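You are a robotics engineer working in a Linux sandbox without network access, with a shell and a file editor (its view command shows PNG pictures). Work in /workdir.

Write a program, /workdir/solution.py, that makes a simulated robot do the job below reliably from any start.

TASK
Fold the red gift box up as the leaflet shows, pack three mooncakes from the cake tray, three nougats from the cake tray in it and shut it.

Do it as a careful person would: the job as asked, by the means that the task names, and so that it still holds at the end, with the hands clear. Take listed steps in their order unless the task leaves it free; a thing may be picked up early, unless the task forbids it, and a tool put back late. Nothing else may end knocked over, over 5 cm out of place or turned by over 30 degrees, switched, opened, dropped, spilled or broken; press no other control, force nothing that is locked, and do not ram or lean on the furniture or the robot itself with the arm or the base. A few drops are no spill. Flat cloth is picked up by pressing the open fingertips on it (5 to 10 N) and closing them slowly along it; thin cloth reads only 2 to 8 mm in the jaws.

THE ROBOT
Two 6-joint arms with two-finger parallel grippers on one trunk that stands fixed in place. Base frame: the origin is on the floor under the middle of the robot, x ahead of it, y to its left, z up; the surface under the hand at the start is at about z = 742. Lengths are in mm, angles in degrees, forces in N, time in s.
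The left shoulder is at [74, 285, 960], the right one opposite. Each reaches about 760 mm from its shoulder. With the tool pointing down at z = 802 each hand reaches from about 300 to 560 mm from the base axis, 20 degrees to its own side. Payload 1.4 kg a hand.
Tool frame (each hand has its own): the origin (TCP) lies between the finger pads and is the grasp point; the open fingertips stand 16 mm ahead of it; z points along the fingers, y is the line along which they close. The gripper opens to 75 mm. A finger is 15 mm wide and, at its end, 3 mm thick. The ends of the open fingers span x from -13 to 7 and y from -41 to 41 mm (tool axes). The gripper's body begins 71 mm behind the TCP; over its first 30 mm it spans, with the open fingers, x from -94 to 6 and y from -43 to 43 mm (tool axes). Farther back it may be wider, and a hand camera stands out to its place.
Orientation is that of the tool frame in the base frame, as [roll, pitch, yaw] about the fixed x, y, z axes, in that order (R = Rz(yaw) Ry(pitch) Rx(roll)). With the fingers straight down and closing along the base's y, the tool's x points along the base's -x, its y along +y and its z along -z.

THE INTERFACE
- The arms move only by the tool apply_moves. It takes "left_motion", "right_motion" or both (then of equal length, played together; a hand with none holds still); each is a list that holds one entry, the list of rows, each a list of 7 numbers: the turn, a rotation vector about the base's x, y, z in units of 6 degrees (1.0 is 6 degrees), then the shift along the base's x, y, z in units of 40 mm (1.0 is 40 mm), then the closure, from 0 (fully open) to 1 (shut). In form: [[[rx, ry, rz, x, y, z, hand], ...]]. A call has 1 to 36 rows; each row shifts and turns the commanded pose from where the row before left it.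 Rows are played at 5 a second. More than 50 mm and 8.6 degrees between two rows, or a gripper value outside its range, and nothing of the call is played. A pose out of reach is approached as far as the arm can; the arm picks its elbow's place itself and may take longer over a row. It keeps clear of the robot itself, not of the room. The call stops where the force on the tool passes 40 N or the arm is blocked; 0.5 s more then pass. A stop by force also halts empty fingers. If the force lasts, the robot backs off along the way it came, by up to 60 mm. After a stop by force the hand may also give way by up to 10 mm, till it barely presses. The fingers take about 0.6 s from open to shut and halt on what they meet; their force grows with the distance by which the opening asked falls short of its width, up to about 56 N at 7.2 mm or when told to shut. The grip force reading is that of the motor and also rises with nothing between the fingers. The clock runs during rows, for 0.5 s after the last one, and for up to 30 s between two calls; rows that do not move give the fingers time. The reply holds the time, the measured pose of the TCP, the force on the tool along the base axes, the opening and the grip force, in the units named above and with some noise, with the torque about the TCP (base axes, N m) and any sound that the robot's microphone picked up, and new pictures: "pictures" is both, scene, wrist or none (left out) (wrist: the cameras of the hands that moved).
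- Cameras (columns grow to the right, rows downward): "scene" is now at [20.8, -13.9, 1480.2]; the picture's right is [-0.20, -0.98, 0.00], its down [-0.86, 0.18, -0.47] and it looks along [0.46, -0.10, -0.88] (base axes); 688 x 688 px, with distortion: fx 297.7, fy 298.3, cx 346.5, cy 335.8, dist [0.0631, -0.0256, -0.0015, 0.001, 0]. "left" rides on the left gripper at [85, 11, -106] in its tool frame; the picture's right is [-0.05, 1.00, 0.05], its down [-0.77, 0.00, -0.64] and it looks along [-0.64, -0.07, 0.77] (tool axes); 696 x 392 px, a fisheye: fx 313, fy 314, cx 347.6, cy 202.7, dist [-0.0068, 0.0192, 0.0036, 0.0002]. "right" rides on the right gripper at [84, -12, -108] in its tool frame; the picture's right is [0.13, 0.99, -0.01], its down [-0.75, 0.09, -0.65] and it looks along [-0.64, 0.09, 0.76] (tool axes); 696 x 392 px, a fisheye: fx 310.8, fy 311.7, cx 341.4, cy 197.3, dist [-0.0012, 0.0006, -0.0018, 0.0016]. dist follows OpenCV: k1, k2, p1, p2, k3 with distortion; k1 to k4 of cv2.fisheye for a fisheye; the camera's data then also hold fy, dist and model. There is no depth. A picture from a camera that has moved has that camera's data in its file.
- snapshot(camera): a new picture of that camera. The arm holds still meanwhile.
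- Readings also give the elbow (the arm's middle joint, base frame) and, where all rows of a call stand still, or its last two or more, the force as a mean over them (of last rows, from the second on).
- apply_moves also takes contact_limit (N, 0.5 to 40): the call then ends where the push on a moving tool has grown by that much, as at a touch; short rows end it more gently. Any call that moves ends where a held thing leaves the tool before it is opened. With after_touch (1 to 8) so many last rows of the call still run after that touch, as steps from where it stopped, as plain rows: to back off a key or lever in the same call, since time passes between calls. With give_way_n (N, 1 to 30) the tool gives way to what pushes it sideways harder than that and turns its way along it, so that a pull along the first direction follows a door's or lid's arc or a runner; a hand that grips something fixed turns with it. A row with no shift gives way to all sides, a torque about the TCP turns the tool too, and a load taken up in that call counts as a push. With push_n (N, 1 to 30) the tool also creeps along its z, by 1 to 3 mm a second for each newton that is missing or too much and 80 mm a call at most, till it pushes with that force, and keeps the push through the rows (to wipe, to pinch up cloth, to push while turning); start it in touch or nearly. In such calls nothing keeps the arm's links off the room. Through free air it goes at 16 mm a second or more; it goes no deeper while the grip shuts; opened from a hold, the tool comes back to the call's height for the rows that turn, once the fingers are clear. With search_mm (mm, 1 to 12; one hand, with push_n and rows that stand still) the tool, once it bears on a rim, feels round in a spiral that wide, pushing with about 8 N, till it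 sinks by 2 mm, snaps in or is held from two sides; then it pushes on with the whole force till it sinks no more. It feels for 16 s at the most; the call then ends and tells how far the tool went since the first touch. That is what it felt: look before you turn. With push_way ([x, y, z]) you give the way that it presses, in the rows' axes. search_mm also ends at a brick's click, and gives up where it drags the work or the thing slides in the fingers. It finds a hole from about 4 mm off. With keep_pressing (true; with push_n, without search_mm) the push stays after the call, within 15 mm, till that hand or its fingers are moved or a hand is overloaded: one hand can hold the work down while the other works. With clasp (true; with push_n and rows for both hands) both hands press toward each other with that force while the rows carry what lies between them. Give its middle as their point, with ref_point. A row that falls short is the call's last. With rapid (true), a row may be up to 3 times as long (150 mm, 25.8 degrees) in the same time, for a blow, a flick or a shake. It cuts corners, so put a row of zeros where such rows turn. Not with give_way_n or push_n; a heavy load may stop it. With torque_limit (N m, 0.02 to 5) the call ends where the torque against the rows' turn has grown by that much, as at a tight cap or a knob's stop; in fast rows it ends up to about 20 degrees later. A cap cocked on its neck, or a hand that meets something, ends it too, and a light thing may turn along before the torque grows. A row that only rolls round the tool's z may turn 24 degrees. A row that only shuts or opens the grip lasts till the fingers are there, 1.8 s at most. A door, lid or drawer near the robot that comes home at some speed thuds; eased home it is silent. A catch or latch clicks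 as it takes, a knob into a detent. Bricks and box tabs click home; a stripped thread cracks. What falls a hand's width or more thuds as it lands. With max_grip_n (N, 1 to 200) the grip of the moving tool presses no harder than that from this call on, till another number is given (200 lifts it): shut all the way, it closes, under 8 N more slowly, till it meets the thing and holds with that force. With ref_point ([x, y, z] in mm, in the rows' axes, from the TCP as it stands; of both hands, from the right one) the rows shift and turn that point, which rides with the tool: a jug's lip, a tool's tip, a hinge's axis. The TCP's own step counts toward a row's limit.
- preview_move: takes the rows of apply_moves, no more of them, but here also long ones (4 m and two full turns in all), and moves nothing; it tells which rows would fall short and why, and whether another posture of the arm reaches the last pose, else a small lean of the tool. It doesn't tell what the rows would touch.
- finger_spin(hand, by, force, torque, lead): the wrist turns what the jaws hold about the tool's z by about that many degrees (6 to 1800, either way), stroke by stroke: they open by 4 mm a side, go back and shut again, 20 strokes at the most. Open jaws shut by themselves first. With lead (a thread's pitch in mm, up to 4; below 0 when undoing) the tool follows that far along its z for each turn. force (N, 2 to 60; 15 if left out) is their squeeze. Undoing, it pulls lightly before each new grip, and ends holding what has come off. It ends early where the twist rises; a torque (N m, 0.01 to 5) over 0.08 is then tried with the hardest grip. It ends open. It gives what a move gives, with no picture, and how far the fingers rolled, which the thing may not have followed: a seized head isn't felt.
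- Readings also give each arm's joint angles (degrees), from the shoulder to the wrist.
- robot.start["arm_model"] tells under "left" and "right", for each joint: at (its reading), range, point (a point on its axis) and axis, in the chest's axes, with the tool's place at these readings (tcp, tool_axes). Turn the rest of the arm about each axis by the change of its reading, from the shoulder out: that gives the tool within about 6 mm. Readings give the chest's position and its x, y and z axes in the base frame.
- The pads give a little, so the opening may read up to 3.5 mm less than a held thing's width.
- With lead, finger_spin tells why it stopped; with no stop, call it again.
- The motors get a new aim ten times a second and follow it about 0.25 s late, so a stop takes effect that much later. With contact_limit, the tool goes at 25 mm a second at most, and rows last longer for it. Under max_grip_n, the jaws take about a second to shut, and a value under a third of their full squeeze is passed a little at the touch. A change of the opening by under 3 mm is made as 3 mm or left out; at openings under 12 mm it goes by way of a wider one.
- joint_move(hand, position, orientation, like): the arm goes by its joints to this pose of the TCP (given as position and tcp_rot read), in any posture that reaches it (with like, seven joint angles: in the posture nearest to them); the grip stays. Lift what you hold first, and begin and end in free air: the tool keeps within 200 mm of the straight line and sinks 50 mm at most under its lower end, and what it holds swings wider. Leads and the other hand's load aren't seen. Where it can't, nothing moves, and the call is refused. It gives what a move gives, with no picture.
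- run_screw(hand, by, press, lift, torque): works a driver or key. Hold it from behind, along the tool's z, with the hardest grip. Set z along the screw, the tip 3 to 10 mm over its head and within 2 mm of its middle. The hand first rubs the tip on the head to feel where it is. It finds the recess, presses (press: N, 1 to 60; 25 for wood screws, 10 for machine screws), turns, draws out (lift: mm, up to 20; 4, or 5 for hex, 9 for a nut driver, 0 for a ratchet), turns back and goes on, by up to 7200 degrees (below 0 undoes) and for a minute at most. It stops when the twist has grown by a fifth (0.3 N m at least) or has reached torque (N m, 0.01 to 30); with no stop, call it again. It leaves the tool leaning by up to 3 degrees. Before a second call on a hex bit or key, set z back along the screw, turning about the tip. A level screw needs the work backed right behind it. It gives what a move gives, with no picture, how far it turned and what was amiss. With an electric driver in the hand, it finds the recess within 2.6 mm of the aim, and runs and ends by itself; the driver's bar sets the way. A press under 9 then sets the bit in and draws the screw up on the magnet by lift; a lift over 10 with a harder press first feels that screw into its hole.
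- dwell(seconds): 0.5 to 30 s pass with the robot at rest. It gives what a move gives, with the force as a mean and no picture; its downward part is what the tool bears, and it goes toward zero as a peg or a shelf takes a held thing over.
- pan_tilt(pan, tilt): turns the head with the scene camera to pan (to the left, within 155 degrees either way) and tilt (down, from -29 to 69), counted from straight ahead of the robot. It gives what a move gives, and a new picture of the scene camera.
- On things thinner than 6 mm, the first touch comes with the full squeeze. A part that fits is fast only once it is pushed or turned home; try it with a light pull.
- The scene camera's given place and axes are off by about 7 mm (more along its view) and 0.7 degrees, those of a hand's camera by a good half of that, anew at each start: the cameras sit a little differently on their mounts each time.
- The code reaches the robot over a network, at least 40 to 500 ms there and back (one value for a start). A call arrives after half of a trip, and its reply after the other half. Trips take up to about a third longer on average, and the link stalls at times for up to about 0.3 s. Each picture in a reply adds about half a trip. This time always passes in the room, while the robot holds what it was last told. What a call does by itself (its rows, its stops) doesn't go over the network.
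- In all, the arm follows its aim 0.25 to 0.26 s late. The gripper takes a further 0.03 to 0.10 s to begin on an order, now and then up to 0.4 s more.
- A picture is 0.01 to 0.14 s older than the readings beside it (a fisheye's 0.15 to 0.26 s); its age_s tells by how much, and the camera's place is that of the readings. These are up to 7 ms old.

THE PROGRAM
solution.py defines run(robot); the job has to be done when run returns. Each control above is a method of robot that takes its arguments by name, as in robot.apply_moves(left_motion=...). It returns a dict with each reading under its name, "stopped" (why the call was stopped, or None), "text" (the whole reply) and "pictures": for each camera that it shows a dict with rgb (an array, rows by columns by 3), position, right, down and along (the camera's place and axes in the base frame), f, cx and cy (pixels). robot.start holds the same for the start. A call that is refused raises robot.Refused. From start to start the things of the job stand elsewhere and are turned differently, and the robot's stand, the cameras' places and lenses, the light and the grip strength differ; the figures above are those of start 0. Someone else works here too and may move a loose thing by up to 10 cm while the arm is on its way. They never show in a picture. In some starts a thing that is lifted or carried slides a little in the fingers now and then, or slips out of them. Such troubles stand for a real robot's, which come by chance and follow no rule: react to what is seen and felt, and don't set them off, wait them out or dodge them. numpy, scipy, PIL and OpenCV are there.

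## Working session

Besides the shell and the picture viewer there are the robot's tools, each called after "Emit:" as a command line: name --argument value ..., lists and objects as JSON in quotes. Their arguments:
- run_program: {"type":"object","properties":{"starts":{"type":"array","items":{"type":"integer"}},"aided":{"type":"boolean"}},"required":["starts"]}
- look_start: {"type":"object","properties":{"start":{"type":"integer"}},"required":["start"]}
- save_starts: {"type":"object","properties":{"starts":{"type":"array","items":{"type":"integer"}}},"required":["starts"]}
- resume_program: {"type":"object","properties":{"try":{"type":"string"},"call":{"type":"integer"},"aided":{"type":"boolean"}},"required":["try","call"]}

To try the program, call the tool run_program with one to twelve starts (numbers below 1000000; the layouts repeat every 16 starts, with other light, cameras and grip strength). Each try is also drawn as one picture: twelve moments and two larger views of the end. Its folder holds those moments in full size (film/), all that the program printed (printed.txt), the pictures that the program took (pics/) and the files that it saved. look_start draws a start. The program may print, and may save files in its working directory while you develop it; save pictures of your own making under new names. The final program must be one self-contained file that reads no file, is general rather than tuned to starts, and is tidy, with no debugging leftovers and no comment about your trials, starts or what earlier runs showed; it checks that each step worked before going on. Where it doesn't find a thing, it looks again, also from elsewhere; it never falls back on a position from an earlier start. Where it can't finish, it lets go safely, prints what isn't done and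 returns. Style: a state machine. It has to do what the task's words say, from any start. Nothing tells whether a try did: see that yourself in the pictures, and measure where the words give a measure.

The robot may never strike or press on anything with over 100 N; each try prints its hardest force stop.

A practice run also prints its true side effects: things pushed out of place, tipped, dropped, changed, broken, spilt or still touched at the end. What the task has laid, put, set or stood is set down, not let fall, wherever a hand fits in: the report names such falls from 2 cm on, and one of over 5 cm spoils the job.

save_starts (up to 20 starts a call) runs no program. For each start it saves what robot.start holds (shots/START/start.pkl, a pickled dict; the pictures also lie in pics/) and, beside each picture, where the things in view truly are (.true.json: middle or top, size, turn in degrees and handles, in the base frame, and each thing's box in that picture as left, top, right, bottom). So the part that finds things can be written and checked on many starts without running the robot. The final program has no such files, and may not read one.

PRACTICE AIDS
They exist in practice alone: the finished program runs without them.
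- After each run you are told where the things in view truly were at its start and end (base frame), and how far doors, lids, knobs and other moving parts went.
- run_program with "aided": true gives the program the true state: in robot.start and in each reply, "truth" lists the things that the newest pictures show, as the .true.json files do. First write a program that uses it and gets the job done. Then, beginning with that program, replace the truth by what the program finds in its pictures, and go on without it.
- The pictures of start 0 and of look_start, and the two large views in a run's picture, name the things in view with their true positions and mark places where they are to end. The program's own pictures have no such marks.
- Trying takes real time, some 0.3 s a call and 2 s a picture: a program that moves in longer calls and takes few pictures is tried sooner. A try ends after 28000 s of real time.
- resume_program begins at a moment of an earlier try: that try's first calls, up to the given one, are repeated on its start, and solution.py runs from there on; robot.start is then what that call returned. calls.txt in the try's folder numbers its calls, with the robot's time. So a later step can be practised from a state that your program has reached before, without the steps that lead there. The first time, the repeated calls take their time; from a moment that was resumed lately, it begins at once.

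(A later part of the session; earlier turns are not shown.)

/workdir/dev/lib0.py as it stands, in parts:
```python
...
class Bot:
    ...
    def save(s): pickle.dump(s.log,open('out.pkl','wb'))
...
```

```bash
cd /workdir && cat src/b_sight.py
```

```text
# ---------------------------------------------------------------- seeing

TABLE_HEIGHT = 742.0
Marks = namedtuple("Marks", "panel points outward face backed cut")


def table_grid(height, step):
    x, y = np.meshgrid(np.arange(100, 950, step), np.arange(-700, 900, step), indexing="ij")
    return np.stack([x, y, np.full(x.shape, height)], -1)


def disc(radius):
    return cv2.getStructuringElement(cv2.MORPH_ELLIPSE, (2 * radius + 1,) * 2)


def sample(image, pixels):
    """The values of an image at these pixels; zero outside it."""
    count = pixels.size // 2
    rows = np.resize(np.clip(pixels, -9, 9999).astype(np.float32), (count // 256 + 1, 256, 2))
    values = cv2.remap(np.float32(image), rows, None, cv2.INTER_LINEAR)
    return values.reshape(-1, *image.shape[2:])[:count].reshape(pixels.shape[:-1] + image.shape[2:])


class View:
    """One picture, with the postures in which the arms were read."""

    def __init__(self, camera, picture, postures):
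        self.camera, self.picture, self.postures = camera, picture, postures
        axes = Rotation.from_matrix(np.column_stack([picture[key] for key in ("right", "down", "along")]))
        self.pose = self.given = frame(axes.as_matrix(), picture["position"])
        rgb = cv2.GaussianBlur(np.asarray(picture["rgb"], np.float32), (0, 0), 0.7)
        table = sample(rgb, self.project(table_grid(TABLE_HEIGHT, 10)[20:60, 25:130]))
        white = np.median(np.r_[table[table.min(2) > np.maximum(0.68 * table.max(2), 90)], [(128, 128, 128)] * 20], 0)
        self.rgb = rgb * np.float32(white.mean() / white)
        red, green, blue = np.moveaxis(self.rgb, -1, 0)
        self.redness = (red - green) / (red + green + 30)
        self.colours = {  # mooncakes are wrapped in yellow and nougats in green
            "mooncake": (np.minimum(red, green) - blue - np.maximum(0.7 * red - green, 0)) / (np.maximum(red, green) + 20),
            "nougat": (1.5 * green - red - 0.5 * blue) / (green + 20) * (green > 1.12 * red),
        }
        dark = ((self.rgb.max(2) < 100) & (red - green < 22)).astype(np.uint8)
        hidden = cv2.dilate(cv2.erode(dark, disc(2 if camera == "scene" else 4)), disc(4 if camera == "scene" else 8))
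        if camera == "scene":
            for posture in postures.values():
                for point in np.concatenate([np.linspace(*posture.points[i:i + 2], 12) for i in (1, 2)]):
                    radius = 55 * picture["f"] / ((point - self.pose[:3, 3]) @ self.pose[:3, 2])
                    centre = np.clip(self.project(point + 25 * Z), -999, 1999)
                    cv2.circle(hidden, centre.astype(int).tolist(), int(abs(radius)), 1, -1)
            deck = [(x, y, DECK_TOP) for x in (0, DECK_FRONT + 25) for y in (-450, 0, 450)]
            cv2.fillConvexPoly(hidden, cv2.convexHull(self.project(np.array(deck)).astype(np.int32)), 1)
        self.clear = 1 - hidden.astype(np.float32)
        cakes = cv2.erode(np.uint8(np.maximum(*self.colours.values()) > 0.3), disc(1))
        self.bare = self.clear * (1 - cv2.dilate(cakes, disc(3 if camera == "scene" else 12)))
        self.card = np.clip((self.redness - 0.16) * 15, -1, 1) * self.bare

    def project(self, points):
        x, y, z = np.moveaxis((points - self.pose[:3, 3]) @ self.pose[:3, :3], -1, 0)
        lens = self.picture
        k = lens["dist"]
        if lens["model"] == "fisheye":
            radius = np.hypot(x, y) + 1e-9
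            angle = np.minimum(np.arctan2(radius, z), 1.6)
            scale = angle * np.polyval([*k[::-1], 1], angle ** 2) / radius
            u, v = x * scale, y * scale
        else:
            x, y = x / z, y / z
            square = np.minimum(x * x + y * y, 3)
            scale = np.polyval([k[4], k[1], k[0], 1], square)
            u = x * scale + 2 * k[2] * x * y + k[3] * (square + 2 * x * x)
            v = y * scale + 2 * k[3] * x * y + k[2] * (square + 2 * y * y)
        return np.stack([lens["cx"] + lens["f"] * u, lens["cy"] + lens["fy"] * v], -1)

    def hide(self, points):
        """Disregard the thing on which these points lie."""
        for image in (self.clear, *self.colours.values()):
            cv2.fillConvexPoly(image, cv2.convexHull(self.project(points).round().astype(np.int32)), 0)

    def scale(self, points):
        return self.picture["f"] / length(points - self.pose[:3, 3])

    def fingertip(self, tip, root):
        """The pixel of the dark fingertip that is expected at `tip`."""
        tip, root = self.project(np.array([tip, root]))
        grid = tip + np.stack(np.meshgrid(*[np.arange(-80, 80, 0.4)] * 2), -1)
        dark = (sample(self.rgb, grid).max(2) < 95).astype(np.uint8)
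        labels = cv2.connectedComponents(cv2.morphologyEx(dark, cv2.MORPH_OPEN, disc(3)))[1]
        pixels = grid[labels == np.bincount(labels[(length(grid - root) < 15) & (labels > 0)], minlength=1).argmax()]
        ahead = pixels @ unit(tip - root)
        return pixels[ahead > ahead.max() - 1.5].mean(0) + 0.7 * unit(tip - root)

    def find_card(self, angles, box, turns):
        """The pose at which card that is folded so covers the most red; `box` stands unless another is clearly better."""
        points = card_balls(panel_poses(np.eye(4), angles))[:, :3]
        points = points + 0.03 * (points.mean(0) - points)
        grid = table_grid(box[2, 3], 5)
        middle = grid.reshape(-1, 3)[cv2.GaussianBlur(sample(self.card, self.project(grid)), (0, 0), 20).argmax()]

        def pose(trials):
            return frame(turn(Z, trials[..., 3]), trials[..., :3]) @ frame(origin=points.mean(0) * (-1, -1, 0))

        def score(poses):
            return sample(self.card, self.project(apply(poses, points))).mean(-1)

        matches = [(box, score(box) + 0.12)]
        for yaw in bearing(box[:, 0]) + turns:
            best, match = climb(lambda trials: score(pose(trials)), np.r_[middle, yaw], (170, 170, 0, 50), 240, 9)
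            matches.append((pose(best), match))
        return max(matches, key=lambda match: match[1])[0]

    def cover(self, poses, names):
        """The pixels that these panels cover."""
        mask = np.zeros(self.redness.shape, np.uint8)
        for name in names:
            outline = self.project(apply(poses[name], MARK_PLACE[MARK_PANEL == list(PANELS).index(name)]))
            cv2.fillPoly(mask, [outline.round().astype(np.int32)], 1)
        return mask

    def marks(self, poses, chosen=slice(None)):
        """Those marks that no panel hides; they are backed if card shows beyond them, and cut if a raised cut edge shows."""
        stack = np.array(list(poses.values()))
        panel, eye = MARK_PANEL[chosen], self.pose[:3, 3]
        rotation = stack[panel, :3, :3]
        points = np.einsum("nij,nj->ni", rotation, MARK_PLACE[chosen]) + stack[panel, :3, 3]
        outward = np.einsum("nij,nj->ni", rotation, MARK_NORMAL[chosen])
        covered, backed = np.zeros((2, len(points)), bool)
        for index, (pose, (starts, _, normals)) in enumerate(zip(stack, BORDERS)):
            origin = (eye - pose[:3, 3]) @ pose[:3, :3]
            rays = np.array([points - eye, points + 4 * outward - eye]) @ pose[:3, :3]
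            share = -origin[2] / (rays[..., 2] + 1e-9)
            outside = ((origin + share[..., None] * rays) @ normals.T - (starts * normals).sum(1)).max(2)
            met = (share > 0) & (panel != index)
            covered |= met[0] & (outside[0] < 3) & (share[0] < 1)
            backed |= met[1] & (outside[1] < 1)
        cut = MARK_CUT[chosen] & (points[:, 2] > stack[0, 2, 3] + 8)
        cut &= dot(outward, unit(eye - points)) * CARD * self.scale(points) > 0.7
        return Marks(*(column[~covered] for column in (panel, points, outward, rotation[:, :, 2], backed, cut)))

    def edges(self, poses):
        """Those marks at which red should end in this picture: panel, point, pixel and direction."""
        panel, points, outward, face, backed, cut = self.marks(poses)
        facing = dot(face, unit(self.pose[:3, 3] - points))
        points = points + scaled(np.sign(facing) * CARD / 2, face)
        pixels, along, beyond = self.project(np.array([points, points + np.cross(face, outward), points + outward]))
        across = unit(along - pixels)[:, ::-1] * (1, -1)
        across = scaled(np.sign(dot(across, beyond - pixels)), across)
        keep = (~backed | cut) & (abs(facing) > 0.12) & (sample(self.bare, pixels) > 0.99)
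        return panel[keep], points[keep], pixels[keep], across[keep]

    def stripes(self, poses, chosen):
        """The votes of those marks at which a cut edge should show its corrugation."""
        _, points, outward, face, _, cut = self.marks(poses, chosen)
        aside = unit(np.cross(np.cross(face, outward), self.pose[:3, 3] - points))
        along, across = np.meshgrid(np.linspace(-7, 7, 8), (-2.5, 0, 2.5), indexing="ij")
        around = points + scaled(along[..., None], np.cross(face, outward)) + scaled(across[..., None], aside)
        pixels = self.project(around[:, :, cut])
        changes = np.diff(sample(self.redness, pixels), axis=0)
        ripple = (abs(changes).sum(0) - abs(changes.sum(0))).max(0)
        return np.minimum(ripple / 0.04 - 1, 1) @ sample(self.bare, pixels).min((0, 1))

    def steps(self, pixels, across, offsets):
        """How sharply red ends at each offset from each pixel."""
        line = pixels[:, None] + offsets[..., None] * across[:, None]
        before, after = line - 1.2 * across[:, None], line + 1.2 * across[:, None]
        inside = sample(self.redness, before)
        return (inside - sample(self.redness, after)) * (inside > 0.12) * (sample(self.bare, after) > 0.99)


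class Belief:
    """A Kalman filter over the box's pose and creases and over the errors of arms and cameras."""

    SPREAD = {
        "box": [30, 30, 10, 5],
        "folds": [0.2] * len(FOLDS),
        "scene": [5, 5, 9, 0.7, 0.7, 0.7],
        **{hand: [1.0, 1.0, 1.0, 2.5, 2.5, 2.5] for hand in HANDS},
        **{hand + " sag": [0.01, 0.1, 0.1, 0.7, 0.7, 0.01] for hand in HANDS},
        **{hand + " camera": [0.4, 0.4, 0.4, 0.4, 0.4, 0.4] for hand in HANDS},
    }
    PLAY = np.array([0.15, 0.1, 0.1, 0.4, 0.4, 0.4])

    def __init__(self):
        ends = np.cumsum([len(spread) for spread in self.SPREAD.values()])
        self.slot = {key: np.arange(end - len(self.SPREAD[key]), end) for key, end in zip(self.SPREAD, ends)}
        self.mean = np.zeros(ends[-1])
        self.mean[2] = TABLE_HEIGHT
        self.covariance = np.diag(np.concatenate(list(self.SPREAD.values())) ** 2.0)
        self.mount, self.play = {}, dict.fromkeys(("scene", *HANDS), 0)

    @property
    def box(self):
        *origin, yaw = self.mean[self.slot["box"]]
        return frame(turn(Z, yaw), origin)

    @property
    def angles(self):
        return dict(zip(FOLDS, self.mean[self.slot["folds"]]))

    def poses(self, angles=()):
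        return panel_poses(self.box, {**self.angles, **dict(angles)})

    def expect_box(self, pose, spread):
        slot = self.slot["box"][[0, 1, 3]]
        self.mean[slot] = *pose[:2, 3], bearing(pose[:, 0])
        self.covariance[slot, slot] += (spread * np.array([1, 1, 0.4])) ** 2

    def expect_fold(self, name, angle, spread=6):
        index = self.slot["folds"][FOLDS.index(name)]
        self.mean[index] = angle
        self.covariance[index, :] = self.covariance[:, index] = 0
        self.covariance[index, index] = spread ** 2

    def loosen(self, spread):
        """Allow for the box having shifted and its bent creases having crept."""
        slot = self.slot["folds"]
        self.covariance[slot, slot] += (spread * np.where(self.mean[slot] > 15, 0.4, 0.1)) ** 2
        self.expect_box(self.box, spread)

    def arm_error(self, hand, posture):
        """The motion from where a hand is read to where it is."""
        sag = self.mean[self.slot[hand + " sag"]] * posture.weight()
        return posture.displacement(self.mean[self.slot[hand]] + sag + self.play[hand])

    def find_mount(self, view):
        """Find how a hand camera sits from its open fingertips; tell whether they were seen."""
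        hand = view.postures[view.camera].pose
        tips, roots = np.array([[(2, y, -1.8) for y in (-38.7, 38.7)], [(-3, y, -30) for y in (-41, 41)]])
        seen = [view.fingertip(*apply(hand, pair)) for pair in zip(tips, roots)]
        fit = least_squares(lambda shift: (view.project(apply(hand, tips - shift)) - seen).ravel(), np.zeros(3))
        if length(fit.x) < 20 and abs(fit.fun).max() < 1.5:
            self.mount[view.camera] = fit.x
        return view.camera in self.mount

    def place(self, view):
        """Put a view's camera where it is believed to be."""
        if view.camera == "scene":
            error, anchor = self.mean[self.slot["scene"]], view.given
            view.anchor = view.pose = anchor @ frame(turn(error[3:], 1), error[:3])
        else:
            error, posture = self.mean[self.slot[view.camera + " camera"]], view.postures[view.camera]
            view.anchor = self.arm_error(view.camera, posture) @ posture.pose
            mount = frame(turn(error[3:], 1), error[:3] + self.mount[view.camera])
            view.pose = view.anchor @ mount @ np.linalg.inv(posture.pose) @ view.given
        return view

    def locate(self, view, turns=(0,)):
        """Find the box again in a picture of the scene, if it has gone elsewhere."""
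        box = self.box
        pose = self.place(view).find_card(self.angles, box, turns)
        if pose is not box:
            self.expect_box(pose, 15)

    def explain(self, views, spread, choices=()):
        """Fit the box and each choice of its states to pictures, from ever other guesses; tell whether they agree."""
        mean, covariance = self.mean, self.covariance
        for guess in ({}, *(state for states in choices[:1] for state in states[::len(states) // 6])):
            self.mean, self.covariance = mean.copy(), covariance.copy()
            for name, angle in guess.items():
                self.expect_fold(name, angle)
            self.locate(views[0])
            self.loosen(spread)
            doubt = self.covariance
            for states in choices:
                self.update(views)
                self.covariance = doubt
                self.find_folds(views, states)
            if self.update(views) > 0.7:
                return True
        self.mean, self.covariance = mean, covariance
        return False

    def find_folds(self, views, states):
        """Set creases to that of the states at which the box's outline and edges fit the pictures best."""
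        moving = [name for name in PANELS if any(carried_by(fold, name) for fold in states[0])]
        marks = np.isin(MARK_PANEL, [list(PANELS).index(name) for name in moving])
        trials = [self.poses(state) for state in states]
        scores = np.array([-3.0 * sum(abs(state[name] - self.angles[name]) for name in state) for state in states])
        for view in map(self.place, views):
            votes = view.card * (1 - cv2.dilate(view.cover(trials[0], set(PANELS) - set(moving)), disc(2)))
            votes /= view.scale(apply(trials[0][moving[0]], PANELS[moving[0]].hinge)) ** 2
            for number, poses in enumerate(trials):
                scores[number] += (votes * view.cover(poses, moving)).sum() + 40 * view.stripes(poses, marks)
        for name, angle in states[scores.argmax()].items():
            self.expect_fold(name, angle, 3)

    def sensitivity(self, view, poses, edges):
        """How far each edge moves in a picture with each number of the state, and with the joints' play."""
        panel, points, pixels, across = edges
        shift = ((view.project(points + 0.1 * np.eye(3)[:, None]) - pixels) * across).sum(2).T * 10

        def turning(centres, axes):
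            return np.radians(np.cross(points, shift) @ axes.T + shift @ np.cross(centres, axes).T)

        rows, play = np.zeros((len(points), len(self.mean))), np.zeros((len(points), 6))
        rows[:, self.slot["box"]] = np.c_[shift, turning(self.box[:3, 3], Z[None])]
        hinges = np.array([apply(poses[name], PANELS[name].hinge) for name in FOLDS])
        axes = np.array([poses[name][:3, :3] @ np.cross(PANELS[name].outward, Z) for name in FOLDS])
        rows[:, self.slot["folds"]] = turning(hinges, axes) * CARRIES[panel]
        camera = -np.c_[shift @ view.anchor[:3, :3], turning(view.anchor[:3, 3], view.anchor[:3, :3].T)]
        if view.camera == "scene":
            rows[:, self.slot["scene"]] = camera
        else:
            posture = view.postures[view.camera]
            play = -turning(posture.points, posture.axes)
            rows[:, self.slot[view.camera]] = play
            rows[:, self.slot[view.camera + " sag"]] = play * posture.weight()
            rows[:, self.slot[view.camera + " camera"]] = camera
        return rows, play

    def update(self, views):
        """Fit the model's edges to pictures, searching ever more narrowly; tell what share of them was found."""
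        size = len(self.mean)
        prior = np.r_[self.mean, np.zeros(6 * len(views))]
        spread = np.diag(np.r_[np.zeros(size), np.tile(self.PLAY ** 2, len(views))])
        spread[:size, :size] = self.covariance
        state, stiffness = prior.copy(), np.linalg.inv(spread)
        for width in (2.5, 1.8, 1.2, 0.8, 0.5, 0.3, 0.15, 0, 0):
            poses = self.poses()
            information, pull, matches = stiffness.copy(), stiffness @ (prior - state), [False]
            for number, view in enumerate(views):
                own = slice(size + 6 * number, size + 6 * number + 6)
                self.play[view.camera] = state[own]
                edges = self.place(view).edges(poses)
                _, points, pixels, across = edges
                if len(points) < 10:
                    continue
                scale = view.scale(points)
                rows = np.zeros((len(pixels), len(state)))
                rows[:, :size], rows[:, own] = self.sensitivity(view, poses, edges)
                reach = np.clip(width * np.sqrt(((rows @ spread) * rows).sum(1)), 2 + scale, 60)
                shares = np.linspace(-1, 1, 81)
                steps = view.steps(pixels, across, reach[:, None] * shares)
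                best = (steps / (1 + shares ** 2)).argmax(1)
                found = (steps.max(1) > 0.05) & (abs(shares[best]) < 1)
                miss = reach * shares[best]
                weight = found / (1 + (3 * shares[best]) ** 2) / (4 + 4 * scale ** 2 + reach ** 2 / 4)
                information += (rows.T * weight) @ rows
                pull += rows.T @ (weight * miss)
                matches += list(found)
            state += np.linalg.solve(information, pull)
            self.mean = state[:size].copy()
        self.covariance = np.linalg.inv(information)[:size, :size]
        return np.mean(matches)
```

```bash
cd /workdir && cat src/f_worker.py
```

```text
# ---------------------------------------------------------------- working at the table

AWAY = {hand: frame(attitude(75 * side, 15), (130, 620 * side, 1000)) for hand, side in HANDS.items()}
WORKPLACE = np.array([405, 0])  # where both hands reach best
PLACES = list(product(range(320, 500, 20), range(-150, 271, 30), (-15, 0, 15)))  # x, y and turn


class Worker:
    """Keeps track of what is on the table, moves it about, and teams the hands up on the box."""

    def __init__(self, robot):
        self.robot, self.belief, self.random = robot, Belief(), np.random.default_rng(0)
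        self.arms = Arms(robot, self.belief)
        self.table = self.tray = self.actor = self.holder = self.hold = None
        self.clutter, self.cakes, self.packed = NOTHING, [], []
        self.home = None  # where the tray stood before it was moved
        self.tried = []  # the poses at which work began; what has to be done again is done another way

    @property
    def level(self):
        return self.belief.box[2, 3] - CARD / 2

    @property
    def headroom(self):
        return self.level + standing(self.belief.angles)[:, 2].max(initial=40) + 25

    @property
    def room(self):
        return Room(self.table, np.r_[self.clutter, rim_balls(self.tray, 18), cake_balls(self.cakes)], self.tried)

    @property
    def room_for_tray(self):
        return Room(self.table, np.r_[self.clutter, card_balls(self.belief.poses())], self.tried)

    @property
    def room_for_hand(self):
        card = card_balls(self.belief.poses())
        return Room(self.table, np.r_[self.clutter, card[card[:, 2] > self.level + 10]], self.tried)

    @property
    def supply(self):
        """Where the tray is expected."""
        return self.tray.pose[:3, 3] if self.tray else np.median([cake.foot for cake in self.cakes], 0)

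    @property
    def server(self):
        """The hand on the tray's side of the box."""
        return "left" if self.tray.pose[1, 3] > self.belief.box[1, 3] else "right"

    def go(self, height, **poses):
        """Take hands over a height to these poses; they open unless they carry a cake."""
        self.arms.travel(height, **{hand: Goal(within_reach(hand, pose), 0 if self.arms.carries(hand) else OPEN)
                                    for hand, pose in poses.items()})

    def serve(self, pose):
        """Take the serving hand to a pose, as low as the card beneath its way allows; the other hand keeps away."""
        hand, card = self.server, card_balls(self.belief.poses())
        if length(self.arms.tip(other(hand)) - AWAY[other(hand)][:3, 3]) > 50:
            self.go(self.headroom, **{other(hand): AWAY[other(hand)]})
        track = balls_at(np.linspace(self.arms.tip(hand), pose[:3, 3], 12), 75)
        beneath = gap((card * (1, 1, 0, 1))[:, None], track * (1, 1, 0, 1)) < 0
        clearance = 38 if self.arms.carries(hand) else 20  # a cake may swing down between the fingers
        self.go(card[beneath, 2].max(initial=self.level + 30) + clearance, **{hand: pose})

    def look(self, camera):
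        return self.belief.place(self.arms.view(camera))

    def overview(self, attempt, turns=(0,)):
        """A picture of the whole table; each attempt turns the head another way."""
        self.go(max(self.headroom, 900), **AWAY)
        self.robot.pan_tilt(pan=(20, 0, -20)[attempt % 3], tilt=62)
        view = self.look("scene")
        self.belief.locate(view, turns)
        return view

    def calibrate(self):
        """Learn the errors of the arms from looks at the flat box in different postures."""
        for hand in HANDS:
            foot = np.r_[FOOT[hand][:2], self.level]
            for reach, spin, height in ((380, 0, 190), (480, -70, 110), (480, 70, 110), (500, 0, 70)):
                line = np.maximum(self.belief.box[:3, 3] - foot, (380, -999, 0))
                place = foot + min(length(line), reach) * unit(line) - 60 * heading(bearing(line) + spin) + height * Z
                self.go(0, **{**AWAY, hand: frame(attitude(bearing(line) + spin), place)})
                view, scene = self.arms.view(hand), self.look("scene")
                if hand in self.belief.mount or self.belief.find_mount(view):
                    self.belief.locate(scene)
                    self.belief.update([view, scene])
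            if hand not in self.belief.mount:
                raise Trouble("a hand's camera does not show its fingertips")

    def survey(self, name="floor", *choices):
        """Look where the box is, from beside one of its panels, and which of each choice of states it is in."""
        belief = self.belief
        x, y, _ = apply(belief.poses()[name], PANELS[name].corners.mean(0))
        x, z = max(x - 90, 290), max(self.level + 160, self.headroom)
        self.go(self.headroom, **{hand: frame(attitude(-25 * side, 10), (x, side * np.clip(side * y + 160, -60, 520), z))
                                  for hand, side in HANDS.items()})
        if not belief.explain([self.look("scene"), *map(self.look, HANDS)], 5, choices):
            belief.loosen(20)
            raise Trouble("the box does not look as expected")

    def glance(self, *hands):
        """Check with the hands' cameras that the box is where it was, and learn how the hands stand to it."""
        views, belief = list(map(self.look, hands)), self.belief
        before = belief.mean.copy(), belief.covariance.copy()
        belief.loosen(2)
        if belief.update(views) < 0.5:
            belief.mean, belief.covariance = before
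            raise Trouble("the box is not where it was")
        return views

    def hide_packed(self, view):
        """Disregard the packed cakes in a picture, and expect no cake to show through a wall."""
        poses = self.belief.poses()
        outside = [name for name, pose in poses.items() if (view.pose - pose)[:3, 3] @ pose[:3, 2] < 0]
        view.clear *= 1 - view.cover(poses, outside)
        for cake in self.packed:
            view.hide(apply(self.belief.box, cake.foot + 1.04 * cake.size * CAKE_SHAPE * WRAPPER_PLACE))
        return view

    def see_cakes(self, view):
        """Note and tell the loose cakes that a picture shows; those that it cannot show are taken to be where they were."""
        packed = [apply(self.belief.box, cake.foot) for cake in self.packed]
        hidden = [cake for cake in self.cakes if sample(view.clear, view.project(cake_balls([cake])[:, :3])).mean() < 0.8]
        shown, self.cakes = find_cakes(self.hide_packed(view), self.level + TRAY_FLOOR), []
        for cake in shown + hidden:
            if all(length(cake.foot - foot) > 36 for foot in packed + [known.foot for known in self.cakes]):
                self.cakes.append(cake)
        self.cakes = [cake for cake in self.cakes if length(cake.foot - [self.supply, self.belief.box[:3, 3]]).min() < 240
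                      and (not self.table or inset(self.table, cake.foot) > -60)]
        return shown

    def see_tray(self, view):
        """Find the tray and its cakes in a picture, where it is expected or else farther off."""
        shown = self.see_cakes(view)
        if not self.tray and not self.cakes:
            raise Trouble("no cakes are in sight")
        known, distant = self.tray or Tray(np.eye(4), TRAY_SIZE, 0), view.camera == "scene"

        def search(spread, turns, offset=0):
            middle = np.r_[self.supply[:2], self.level] + offset
            tray, merit = fit_tray(view, known._replace(pose=frame(known.pose[:3, :3], middle)),
                                   [cake for cake in shown if length(cake.foot - middle) < 130], spread, turns)
            return {merit - 0.001 * spread: tray}

        fits = {**search(40, [0]), **search(110 if self.tray else 50, (-8, 8, *range(-80, 90, 20)))}
        if distant and max(fits) < 0.28:
            for offset in 220 * heading(np.arange(0, 360, 45)):
                fits.update(search(110, (-8, 8), offset))
        tray = fits[max(fits)]
        if tray.match < (0.28 if distant else 0.42):
            raise Trouble("the tray is not in sight")
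        self.tray = tray._replace(size=known.size) if distant and self.tray else tray

    def view_from_above(self, point):
        aim = azimuth(self.server, point)
        self.serve(frame(attitude(aim), np.r_[point[:2], self.level + 150] - 100 * heading(aim)))
        return self.look(self.server)

    def move(self, step, settle=0, options=(), **paths):
        """Move hands through goals of the box frame."""
        self.arms.move(step, settle, options, **{hand: [placed(self.belief.box, goal) for goal in goals]
                                                 for hand, goals in paths.items()})

    def touch(self, **goals):
        return self.arms.touch(**{hand: placed(self.belief.box, goal) for hand, goal in goals.items()})

    def at_rest(self, hand):
        """The goal, in the box frame, at which a hand stays where it is without pushing."""
        return Goal(np.linalg.inv(self.belief.box) @ self.arms.pose(hand))

    def lift(self, *hands):
        self.move(10, **{hand: [raised(self.at_rest(hand), height) for height in (0, 20)] for hand in hands})

    def choose(self, work, origin, room):
        ways = plan(work, origin, room).ways
        if not ways:
            raise Trouble("the hands have no room for this")
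        self.tried += [origin @ way.goals[0].pose for way in ways.values()][:1]
        return ways

    def hover(self, ways):
        """Bring the hands over their first goals for a last look; a hand that has none goes out of the way."""
        goals = {hand: Goal(pose, OPEN) for hand, pose in AWAY.items()}
        for hand, (_, _, (goal, *_)) in ways.items():
            goals[hand] = placed(self.belief.box, raised(Goal(goal.pose, goal.opening), max(70 - goal.pose[2, 3], 15)))
        self.arms.travel(self.headroom, **goals)
        self.glance(*ways)

    def fits(self, start, end):
        """Whether the box has room to slide straight from one pose to another, and stands safely there."""
        card = apply(blend(start, end, np.linspace(0, 1, 6)), card_balls(panel_poses(np.eye(4), self.belief.angles))[:, :3])
        shadow = balls_at(card * (1, 1, 0) + self.level * Z, np.maximum(card[..., 2] - self.level - 45, 16))  # wider if tall
        gaps = np.array([gap(balls_at(card, CARD), self.clutter), gap(shadow, rim_balls(self.tray))])
        footing = inset(self.table, apply(end, [(0, 0, 0), (0, 150, 0)])).min()
        return all(gaps.min(1) > np.minimum(gaps[:, 0] - 2, 8)) and footing > 70

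    def sliding(self, start, end):
        return sliding(self.belief.angles, np.linalg.inv(start) @ end, cake_balls(self.packed))

    def can_slide(self, start, end, bound=999):
        return np.allclose(start, end) or self.fits(start, end) and plan(self.sliding(start, end), start, self.room, bound).ways

    def best_place(self, works, places):
        """The pose that best suits these pieces of work, counting the effort of sliding the box to it; None if none does."""
        box, room = self.belief.box, self.room
        targets, askew = [(0, box)], wrapped(bearing(box[:, 0]), 180)
        for x, y, spin in {(x, y, spin * (abs(spin) > 6)) for x, y, yaw in places for spin in (0, yaw - askew)}:
            target = frame(turn(Z, spin) @ box[:3, :3], (x, y, box[2, 3]))
            effort = 20 + 0.08 * length(apply(target, (0, 30, 0))[:2] - WORKPLACE) + 15 * bool(spin) + 0.2 * abs(spin)
            targets.append((effort, target))
        best, choice = 330, None
        for cost, target in sorted(targets, key=lambda option: option[0]):
            if cost > best - 3:
                break
            halt = frame(box[:3, :3], target[:3, 3])  # it may only be possible to turn it once it is there
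            detour = length((halt - box)[:3, 3]) > 25 and self.fits(halt, target)
            if not (detour or target is box or self.fits(box, target)):
                continue
            for work, most in zip(works, (999, 80, 80)):  # what comes later can be done elsewhere
                cost += plan(work, target, room, min(best - cost, most)).cost if cost < best - 1 else 0
            if cost < best - 3 and self.can_slide(box, target):
                best, choice = cost, target
            elif cost < best - 18 and detour and self.can_slide(box, halt) and self.can_slide(halt, target, 45):
                best, choice = cost + 15, halt
        return choice

    def slide(self, target, *choices):
        ways = self.choose(self.sliding(self.belief.box, target), self.belief.box, self.room)
        self.hover(ways)
        self.move(20, **{hand: [raised(way.goals[0], 18)._replace(force=0 * Z)] for hand, way in ways.items()})
        paths, heights = {}, self.touch(**{hand: way.goals[1] for hand, way in ways.items()})
        for hand, way in ways.items():
            pull = 3 * unit(way.goals[-1].pose[:3, 3] - way.goals[0].pose[:3, 3])
            paths[hand] = [raised(goal, heights[hand])._replace(force=goal.force + pull * (number > 0))
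                           for number, goal in enumerate(way.goals[1:])]
        self.move(12, **paths)
        lags = {hand: (path[-1].pose - self.at_rest(hand).pose)[:3, 3] * (1, 1, 0) for hand, path in paths.items()}
        self.move(12, **{hand: [path[-1]._replace(pose=shifted(path[-1].pose, lags[hand]))] for hand, path in paths.items()})
        self.lift(*ways)
        self.belief.expect_box(target, 10)
        self.survey("floor", *choices)

    def make_room(self, *works):
        """Slide the box until it stands well for these pieces of work."""
        for _ in range(3):
            target = self.best_place(works, PLACES)
            if target is None:
                target = self.best_place(works, self.random.uniform((300, -150, -25), (490, 180, 30), (2000, 3)))
            if target is None or np.allclose(target, self.belief.box):
                break
            self.slide(target)

    def team_up(self, work, *later):
        """Hold the box down with one hand and bring the other over the start of its stroke; tell what they chose."""
        self.make_room(work, *later)
        ways = self.choose(work, self.belief.box, self.room)
        self.hover(ways)
        self.actor, self.holder = ways
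        press = ways[self.holder].goals[0]
        self.hold = raised(press, self.touch(**{self.holder: press})[self.holder])
        self.move(5, **{self.holder: [self.hold]})
        return [way.choice for way in ways.values()]

    def stroke(self, goals, step=8, **options):
        """Move the working hand while the holding hand takes up its push."""
        braces = [self.hold._replace(force=self.hold.force - goal.force * (0.55, 0.55, 0)) for goal in goals]
        try:
            self.move(step, 0, options, **{self.actor: goals, self.holder: braces})
        except Trouble as trouble:
            if "held thing" not in str(trouble):  # card that gives way between the fingers is reported so
                raise

    def prise(self, crease, hook):
        """Lift a flat panel by friction on its cut edge until it stays ajar; a light first bite bares more of the edge."""
        for effort in (0.68, 1):
            height = self.touch(**{self.actor: beside_panel(crease, hook)})[self.actor]
            self.stroke([raised(prising(crease, hook, angle, effort), height)
                         for angle in np.r_[0, 0, 0, 0:6:1.5, 7:22:3.5, np.linspace(25, crease.AJAR, 6)]], 45)
            self.arms.wait(4)
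            self.stroke([on_panel(crease, hook, crease.AJAR - 6, 0, 0), beside_panel(crease, hook, 14, 25)], 20)

    def bend(self, crease, target, *later):
        """Bend a panel up from the table to an angle, and keep it there for its crease to set."""
        hook, _ = self.team_up(creasing(self.belief.angles, crease, target), *later)
        start = sum(self.belief.angles[name] for name in crease.state(0))
        if start < 16:
            self.prise(crease, hook)
            start = 10
        self.stroke([beside_panel(crease, hook, 10, start, 8)], 10)
        goals = [on_panel(crease, hook, angle, 9) for angle in np.linspace(start + 2, target, 13)]
        self.stroke(goals, 12)
        for name, angle in crease.state(target).items():
            self.belief.expect_fold(name, SET * angle)
        self.arms.wait(8)
        back = [on_panel(crease, hook, angle, 9, 0) for angle in np.linspace(target - 10, SET * target - 10, 6)]
        self.stroke(back + [raised(back[-1], 25)], 12)
        self.lift(self.holder)

    def right_side(self, ear, rotation):
        """Push the side with this ear upright, and take both hands off the card."""
        self.stroke([raised(on_side(ear, rotation, 28), height) for height in (35, 0)], 15)
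        self.stroke([on_side(ear, rotation, 0)])
        self.stroke([raised(on_side(ear, rotation, 16), height) for height in (0, 35)], 15)
        self.lift(self.holder)

    def drag_tray(self, place, spin=0):
        """Pinch the tray's rim and draw it over the table to a place, turning it by an angle."""
        arms, hand, tray = self.arms, self.server, self.tray
        shift = (place - tray.pose[:3, 3]) * (1, 1, 0)
        grips = Ways(rim_grips(tray, shift, spin), cake_balls(self.cakes), [hand])
        ways = self.choose(Work(grips), np.eye(4), self.room_for_hand)
        self.go(self.headroom, **{hand: raised(ways[hand].goals[0], 90).pose})
        self.see_tray(self.look(hand))
        if length(self.tray.pose[:3, 3] - tray.pose[:3, 3]) > 35:
            self.tray = tray
            raise Trouble("the tray is not where it was")
        self.home = tray.pose if self.home is None else self.home
        grip = on_rim(self.tray, *ways[hand].choice)
        arms.move(25, 1, **{hand: [raised(grip, 30)]})
        pose = raised(grip, arms.touch(**{hand: grip})[hand] + 1.5).pose
        arms.move(10, 5, dict(max_grip_n=25), **{hand: [Goal(pose), Goal(pose, 0)]})
        steps = tray_motion(tray, shift, spin)
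        for last, step in zip(steps, steps[1:]):
            if not 1.5 < arms.width(hand) < 9:
                raise Trouble("the fingers do not hold the tray's rim")
            arms.move(12, **{hand: [Goal(shifted(step @ pose, 2 * Z), 0, 1.5 * unit(shift))]})
            moved = step @ np.linalg.inv(last)
            self.tray = self.tray._replace(pose=moved @ self.tray.pose)
            self.cakes = [cake._replace(foot=apply(moved, cake.foot)) for cake in self.cakes]
        end = arms.pose(hand)
        arms.move(10, 3, dict(max_grip_n=200), **{hand: [Goal(end), Goal(end, 22)]})
        self.lift(hand)
        self.see_tray(self.view_from_above(self.supply))

    def let_go(self):
        """Ease off, open the fingers a little unless they carry a cake, and lift them away from the robot."""
        arms = self.arms
        for shift in ((0, 0, 0), (0, 0, 15), (12, 0, 15)):
            goals = {hand: [Goal(shifted(arms.pose(hand), shift), max(arms.opening[hand], 22))]
                     for hand in HANDS if not arms.carries(hand)}
            try:
                arms.move(12, 1, dict(max_grip_n=200), **goals)
            except Trouble:
                arms.command = arms.read_both()
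                arms.part()
```

```bash
cd /workdir && ls runs/108_start223/pics | grep png | tr '\n' ' '; echo; ls runs/108_start212/pics | grep png | tr '\n' ' '; echo; head -70 runs/108_start212/calls.txt | tr '\n' ';'
```

```text
000_left.png 000_right.png 000_scene.png 003_scene.png 004_scene.png 007_left.png 008_scene.png 011_left.png 012_scene.png 015_left.png 016_scene.png 019_left.png 020_scene.png 026_scene.png 027_scene.png 030_left.png 031_scene.png 034_left.png 035_scene.png 038_left.png 039_scene.png 042_left.png 043_scene.png 049_scene.png 050_scene.png 053_left.png 054_scene.png 056_left.png 058_scene.png 061_left.png 062_scene.png 064_left.png 065_scene.png 071_scene.png 072_scene.png 074_left.png 076_scene.png 078_left.png 079_scene.png 081_left.png 082_scene.png 084_left.png 085_scene.png 
000_left.png 000_right.png 000_scene.png 003_scene.png 004_scene.png 007_left.png 008_scene.png 010_left.png 011_scene.png 014_left.png 015_scene.png 017_left.png 018_scene.png 021_right.png 022_scene.png 024_right.png 025_scene.png 028_right.png 029_scene.png 031_right.png 032_scene.png 035_scene.png 036_scene.png 039_right.png 042_right.png 056_scene.png 057_left.png 058_right.png 061_scene.png 062_scene.png 065_right.png 068_right.png 079_scene.png 080_left.png 081_right.png 083_scene.png 084_scene.png 087_right.png 089_right.png 101_scene.png 102_left.png 103_right.png 105_scene.png 106_scene.png 112_scene.png 113_left.png 114_right.png 120_scene.png 121_left.png 122_right.png 128_scene.png 129_left.png 130_right.png 136_scene.png 137_left.png 138_right.png 144_scene.png 145_left.png 146_right.png 152_scene.png 153_left.png 154_right.png 160_scene.png 161_left.png 162_right.png 168_scene.png 169_left.png 170_right.png 176_scene.png 177_left.png 178_right.png 184_scene.png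 185_left.png 186_right.png 192_scene.png 193_left.png 194_right.png 200_scene.png 201_left.png 202_right.png 
1 5.2 s apply_moves;2 6.5 s pan_tilt;3 6.7 s snapshot;4 12.4 s apply_moves;5 12.5 s snapshot;6 12.6 s snapshot;7 17.3 s apply_moves;8 17.4 s snapshot;9 17.6 s snapshot;10 23.9 s apply_moves;11 24.0 s snapshot;12 24.1 s snapshot;13 28.8 s apply_moves;14 28.9 s snapshot;15 29.1 s snapshot;16 36.9 s apply_moves;17 37.0 s snapshot;18 37.2 s snapshot;19 41.7 s apply_moves;20 41.8 s snapshot;21 42.0 s snapshot;22 48.3 s apply_moves;23 48.4 s snapshot;24 48.6 s snapshot;25 53.3 s apply_moves;26 53.4 s snapshot;27 53.5 s snapshot;28 60.8 s apply_moves;29 61.9 s pan_tilt;30 62.1 s snapshot;31 71.7 s apply_moves;32 71.8 s snapshot;33 79.0 s apply_moves;34 79.1 s snapshot;35 84.3 s apply_moves;36 85.5 s apply_moves;37 86.3 s apply_moves;38 87.2 s apply_moves;39 88.0 s apply_moves;40 91.4 s apply_moves;41 92.4 s apply_moves;42 93.6 s apply_moves;43 94.8 s apply_moves;44 100.0 s apply_moves;45 100.1 s snapshot;46 100.3 s snapshot;47 100.6 s snapshot;48 106.9 s apply_moves;49 108.0 s pan_tilt;50 108.2 s snapshot;51 117.7 s apply_moves;52 117.8 s snapshot;53 125.2 s apply_moves;54 125.3 s snapshot;55 130.8 s apply_moves;56 132.1 s apply_moves;57 132.8 s apply_moves;58 136.5 s apply_moves;59 137.5 s apply_moves;60 138.7 s apply_moves;61 139.9 s apply_moves;62 145.1 s apply_moves;63 145.2 s snapshot;64 145.4 s snapshot;65 145.6 s snapshot;66 151.9 s apply_moves;67 153.3 s pan_tilt;68 153.4 s snapshot;69 163.0 s apply_moves;70 163.1 s snapshot;
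```

```bash
cd /workdir && cat > dev/mont.py <<'E'
import sys
from PIL import Image,ImageDraw
d=sys.argv[1]; r,s=d.split('.')
L=[]
for n in sys.argv[2:]:
    im=Image.open(f'runs/{r}_start{s}/pics/{n}.png').convert('RGB')
    if 'scene' in n: im=im.crop((0,100,696,492))
    ImageDraw.Draw(im).text((3,3),n,fill=(255,0,255)); L.append(im)
c=2;w,h=696,392
im=Image.new('RGB',(w*c,h*((len(L)+1)//2)))
for i,x in enumerate(L): im.paste(x,(w*(i%c),h*(i//c)))
im.save('tmp/a.png')
E
python dev/mont.py 108.223 000_left 000_right 007_left 011_left 015_left 019_left; cp tmp/a.png tmp/b.png; python dev/mont.py 108.212 036_scene 039_right 042_right 068_right 089_right 056_scene; cat runs/108_start223/pics/007_left.json; cat src/bb_things.py
```

```text
{"position": [277.7, 193.4, 1047.0], "right": [0.5719, 0.8192, -0.0431], "down": [0.6865, -0.4492, 0.5718], "along": [0.449, -0.3566, -0.8193], "f": 319.4, "cx": 341.3, "cy": 194.5, "fy": 320.3, "dist": [-0.0048, 0.0118, -0.0013, 0.0011], "model": "fisheye", "age_s": 0.19}
# ---------------------------------------------------------------- cakes, tray and table

KINDS = ("mooncake", "nougat")
CAKE_SIZE, CAKE_SHAPE = 47.0, np.array([1, 1, 0.43])
TRAY_SIZE, TRAY_FLOOR, TRAY_RIM = np.array([190.0, 268, 0]), 4.0, 12.0
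Cake = namedtuple("Cake", "kind foot yaw size match")
Tray = namedtuple("Tray", "pose size match")
Table = namedtuple("Table", "normals offsets")


def make_wrapper():
    """Points on a cake of size one, with their normals and areas; the band on its top counts against its colour."""
    def scatter(count):
        return [((index + 0.5) / count - 0.5, (index * 0.618034 + 0.5 / count) % 1 - 0.5) for index in range(count)]

    patches = [((x, y, 1), Z, (-0.3 if 0.24 < x < 0.47 and abs(y) < 0.45 else 1) / 144) for x, y in scatter(144)]
    for normal in (X, Y, -X, -Y):
        patches += [(normal / 2 + x * np.cross(normal, Z) + (y + 0.5) * Z, normal, CAKE_SHAPE[2] / 55) for x, y in scatter(55)]
    return [np.array(column, float) for column in zip(*patches)]


WRAPPER_PLACE, WRAPPER_NORMAL, WRAPPER_AREA = make_wrapper()
EDGE_FACES = np.repeat([pair for pair in combinations((X, Y, Z, -X, -Y, -Z), 2) if not dot(*pair)], 6, 0)
EDGE_PLACE = (EDGE_FACES.sum(1) + Z) / 2 + scaled(np.tile(np.linspace(-0.4, 0.4, 6), 12), np.cross(*EDGE_FACES.swapaxes(0, 1)))
RIM_NORMAL = np.repeat([X, Y, -X, -Y], 17, 0)
RIM_PLACE = RIM_NORMAL / 2 + scaled(np.tile(np.linspace(-0.42, 0.42, 17), 4), np.cross(Z, RIM_NORMAL))


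def fit_cake(view, guess, spread, sizes=7, tilt=0, spill=0):
    """The cake near a guess that fits a picture best. With a tilt of 90 it stands on edge; `spill` weighs colour outside it."""
    colour, sight = view.colours[guess.kind], unit(view.pose[:3, 3] - guess.foot)
    around = guess.foot + WRAPPER_PLACE * (guess.size * CAKE_SHAPE + (spread, spread, 0))
    full = max(np.percentile(sample(colour, view.project(around)), 93), 0.25)
    votes = np.clip(6 * colour / full - 2.7, -1, 1) * np.maximum(view.clear, colour > full / 2)
    halo = EDGE_PLACE * CAKE_SHAPE + (2 + 2 / view.scale(guess.foot)) / guess.size * EDGE_FACES.sum(1)
    parts = WRAPPER_PLACE * CAKE_SHAPE, halo, WRAPPER_NORMAL, EDGE_FACES
    places, halo, normals, faces = (part @ turn(X, tilt) for part in parts)
    foot = (0, (places[:, 1].min() + places[:, 1].max()) / 2, places[:, 2].min())

    def score(trials):
        turns, sizes = turn(Z, -trials[:, 3]), trials[:, 4]
        on, beside = (sample(votes, view.project(trials[:, None, :3] + sizes[:, None, None] * (part - foot) @ turns))
                      for part in (places, halo))
        shown = np.maximum(normals @ turns @ sight, 0) * WRAPPER_AREA
        outline = (faces[:, 0] @ turns @ sight) * (faces[:, 1] @ turns @ sight) < 0
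        return dot(on, shown) * (sizes / guess.size) ** 2 - spill * dot(np.maximum(beside, 0), outline) / outline.sum(1)

    best, match = climb(score, np.r_[guess.foot, 0, guess.size], (spread, spread, 0, 200, sizes))
    return Cake(guess.kind, best[:3], *best[3:], match)


def find_cakes(view, floor):
    """The cakes that a picture shows, best first: patches of their colour that are as large as a cake and no larger."""
    grid, cakes = table_grid(floor, 4), []
    for kind in KINDS:
        patch = np.float32(sample(view.colours[kind], view.project(grid + 17 * Z)) > 0.17)
        fill = cv2.blur(patch, (9, 9)) * (cv2.dilate(cv2.blur(patch, (31, 31)), disc(35)) < 0.8) * (grid[..., 0] < 750)
        while fill.max() > 0.45:
            place = grid.reshape(-1, 3)[fill.argmax()]
            cake = fit_cake(view, Cake(kind, place, 0, CAKE_SIZE, 0), 12, spill=1.2)
            cakes += [cake] * int(cake.match > 0.3 and all(length(cake.foot - known.foot) > 36 for known in cakes))
            fill[length(grid - cake.foot) < 40] = 0
    return sorted(cakes, key=lambda cake: -cake.match)


def cake_balls(cakes):
    corners = np.array(list(product((-0.36, 0, 0.36), (-0.36, 0, 0.36), (0.25,))))
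    return balls_at(np.reshape([cake.foot + cake.size * corners @ turn(Z, -cake.yaw) for cake in cakes], (-1, 3)), 8)


def fit_tray(view, guess, cakes, spread, turns):
    """The tray that fits best near a guess and around these cakes, and its score: its rim shows as a light line."""
    grey, free = np.log(view.rgb.mean(2) + 10), np.float32(view.card < -0.5)
    for cake in cakes:
        outline = cake.foot + 1.15 * cake.size * CAKE_SHAPE * WRAPPER_PLACE @ turn(Z, -cake.yaw)
        cv2.fillConvexPoly(free, cv2.convexHull(view.project(outline).astype(np.int32)), 0)
    corners, section = cake_balls(cakes)[:, :3], ((-2, TRAY_RIM), (-6.5, TRAY_RIM), (2.5, TRAY_RIM), (-16, 6), (12, 6))

    def tray(trials, match=0):
        return Tray(frame(turn(Z, trials[..., 3]) @ guess.pose[:3, :3], trials[..., :3]), trials[..., 4:], match)

    def rim(pose, size):
        """How much each point looks like the rim, and whether it can be seen."""
        pixels = view.project(np.array([apply(pose, RIM_PLACE * size + out * RIM_NORMAL + up * Z) for out, up in section]))
        shades, shown = sample(grey, pixels), sample(free, pixels)
        line = np.clip(shades[0] - shades[1:3], -0.04, 0.06) + 0.7 * shown[3:] * np.clip(shades[3:] - shades[1:3], -0.04, 0.08)
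        return 10 * line.mean(0), shown[:3].min(0)

    def score(trials):
        pose, size, _ = tray(trials)
        outside = (abs(apply(np.linalg.inv(pose), corners)) - size[:, None] / 2)[..., :2].max(2) + 8
        return (dot(*rim(pose, size[:, None])) / len(RIM_PLACE) - 0.001 * np.clip(outside, 0, 10).sum(1)
                - 0.0035 * guess.match * abs(size - guess.size).sum(1))

    fits = [climb(score, np.r_[guess.pose[:3, 3], yaw, guess.size], (spread, spread, 0, 12, 22, 26, 0), 800) for yaw in turns]
    best, merit = max(fits, key=lambda fit: fit[1])
    line, shown = rim(*tray(best)[:2])
    return tray(best, dot(line, shown) / max(shown.sum(), 20)), merit


def rim_balls(tray, radius=5):
    return balls_at(apply(tray.pose, RIM_PLACE * tray.size - 3 * RIM_NORMAL + 7 * Z), radius)


def find_table(view, points):
    """The right and the front edge of the table on which these points lie. An edge may hide behind the deck."""
    def score(normals, offsets, places):
        line = scaled(offsets, normals)[:, None] + scaled(places, np.cross(Z, normals)[:, None]) + points[0, 2] * Z
        pixels = view.project(line + scaled([[[5], [13], [21]], [[-5], [-13], [-21]]], normals)[..., None, :])
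        pixels = np.moveaxis(pixels, 2, 0)
        step = length(np.diff(np.median(sample(view.rgb, pixels), 2), axis=1))[:, 0]
        return ((np.minimum(step, 14 + 0.1 * step) - 9) * (sample(view.card, pixels).max((1, 2)) < -0.5)).mean(1)

    def right_score(trials):
        normals = heading(trials[:, 0])
        return score(normals, (normals @ points.T).min(1) - trials[:, 1], -np.arange(330, 900, 15))

    (yaw, beyond), _ = climb(right_score, np.array([90, 330]), (30, 290))
    normals = heading(np.array([yaw, yaw - 90]))
    right, front = (normals @ points.T).min(1) - (beyond, 20)
    fronts = np.arange(front, 0, -2)
    scores = score(np.tile(normals[1], (len(fronts), 1)), fronts, right + np.arange(20, 1300, 15))
    return Table(normals, np.array([right, fronts[scores.argmax()]]))


def inset(table, points):
    """How far points lie inside the table's edges."""
    return (points @ table.normals.T - table.offsets).min(-1)


def find_clutter(view, height, known):
    """Balls that cover what else stands on the table: coloured things, and the leaflet with its two large red pictures."""
    grid = table_grid(height, 5)
    pixels = view.project(grid)
    rgb, apart = sample(view.rgb, pixels), gap(balls_at(grid[:, :, None], 0), known) > 30
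    cold = (rgb[..., 1] > 1.4 * rgb[..., 0] + 10) & apart
    balls = [balls_at(grid[::5, ::5][cv2.erode(np.uint8(cold), disc(3))[::5, ::5] > 0] + 20 * Z, 35)]
    pictures = cv2.morphologyEx(np.uint8((sample(view.redness, pixels) > 0.25) & apart), cv2.MORPH_OPEN, disc(4))
    count, labels = cv2.connectedComponents(pictures)
    middles = sorted((grid[labels == label].mean(0) for label in range(1, count)), key=lambda middle: middle[0])[:2]
    if len(middles) == 2:
        along = unit(np.subtract(*sorted(middles, key=lambda middle: -middle[1])))
        foot = frame(turn(Z, bearing(along) - 90), np.mean(middles, 0))
        balls.append(balls_at(apply(foot, [(0.3 * z - 45, y, z) for y in range(-200, 193, 32) for z in range(0, 260, 40)]), 30))
    return np.concatenate(balls)
```

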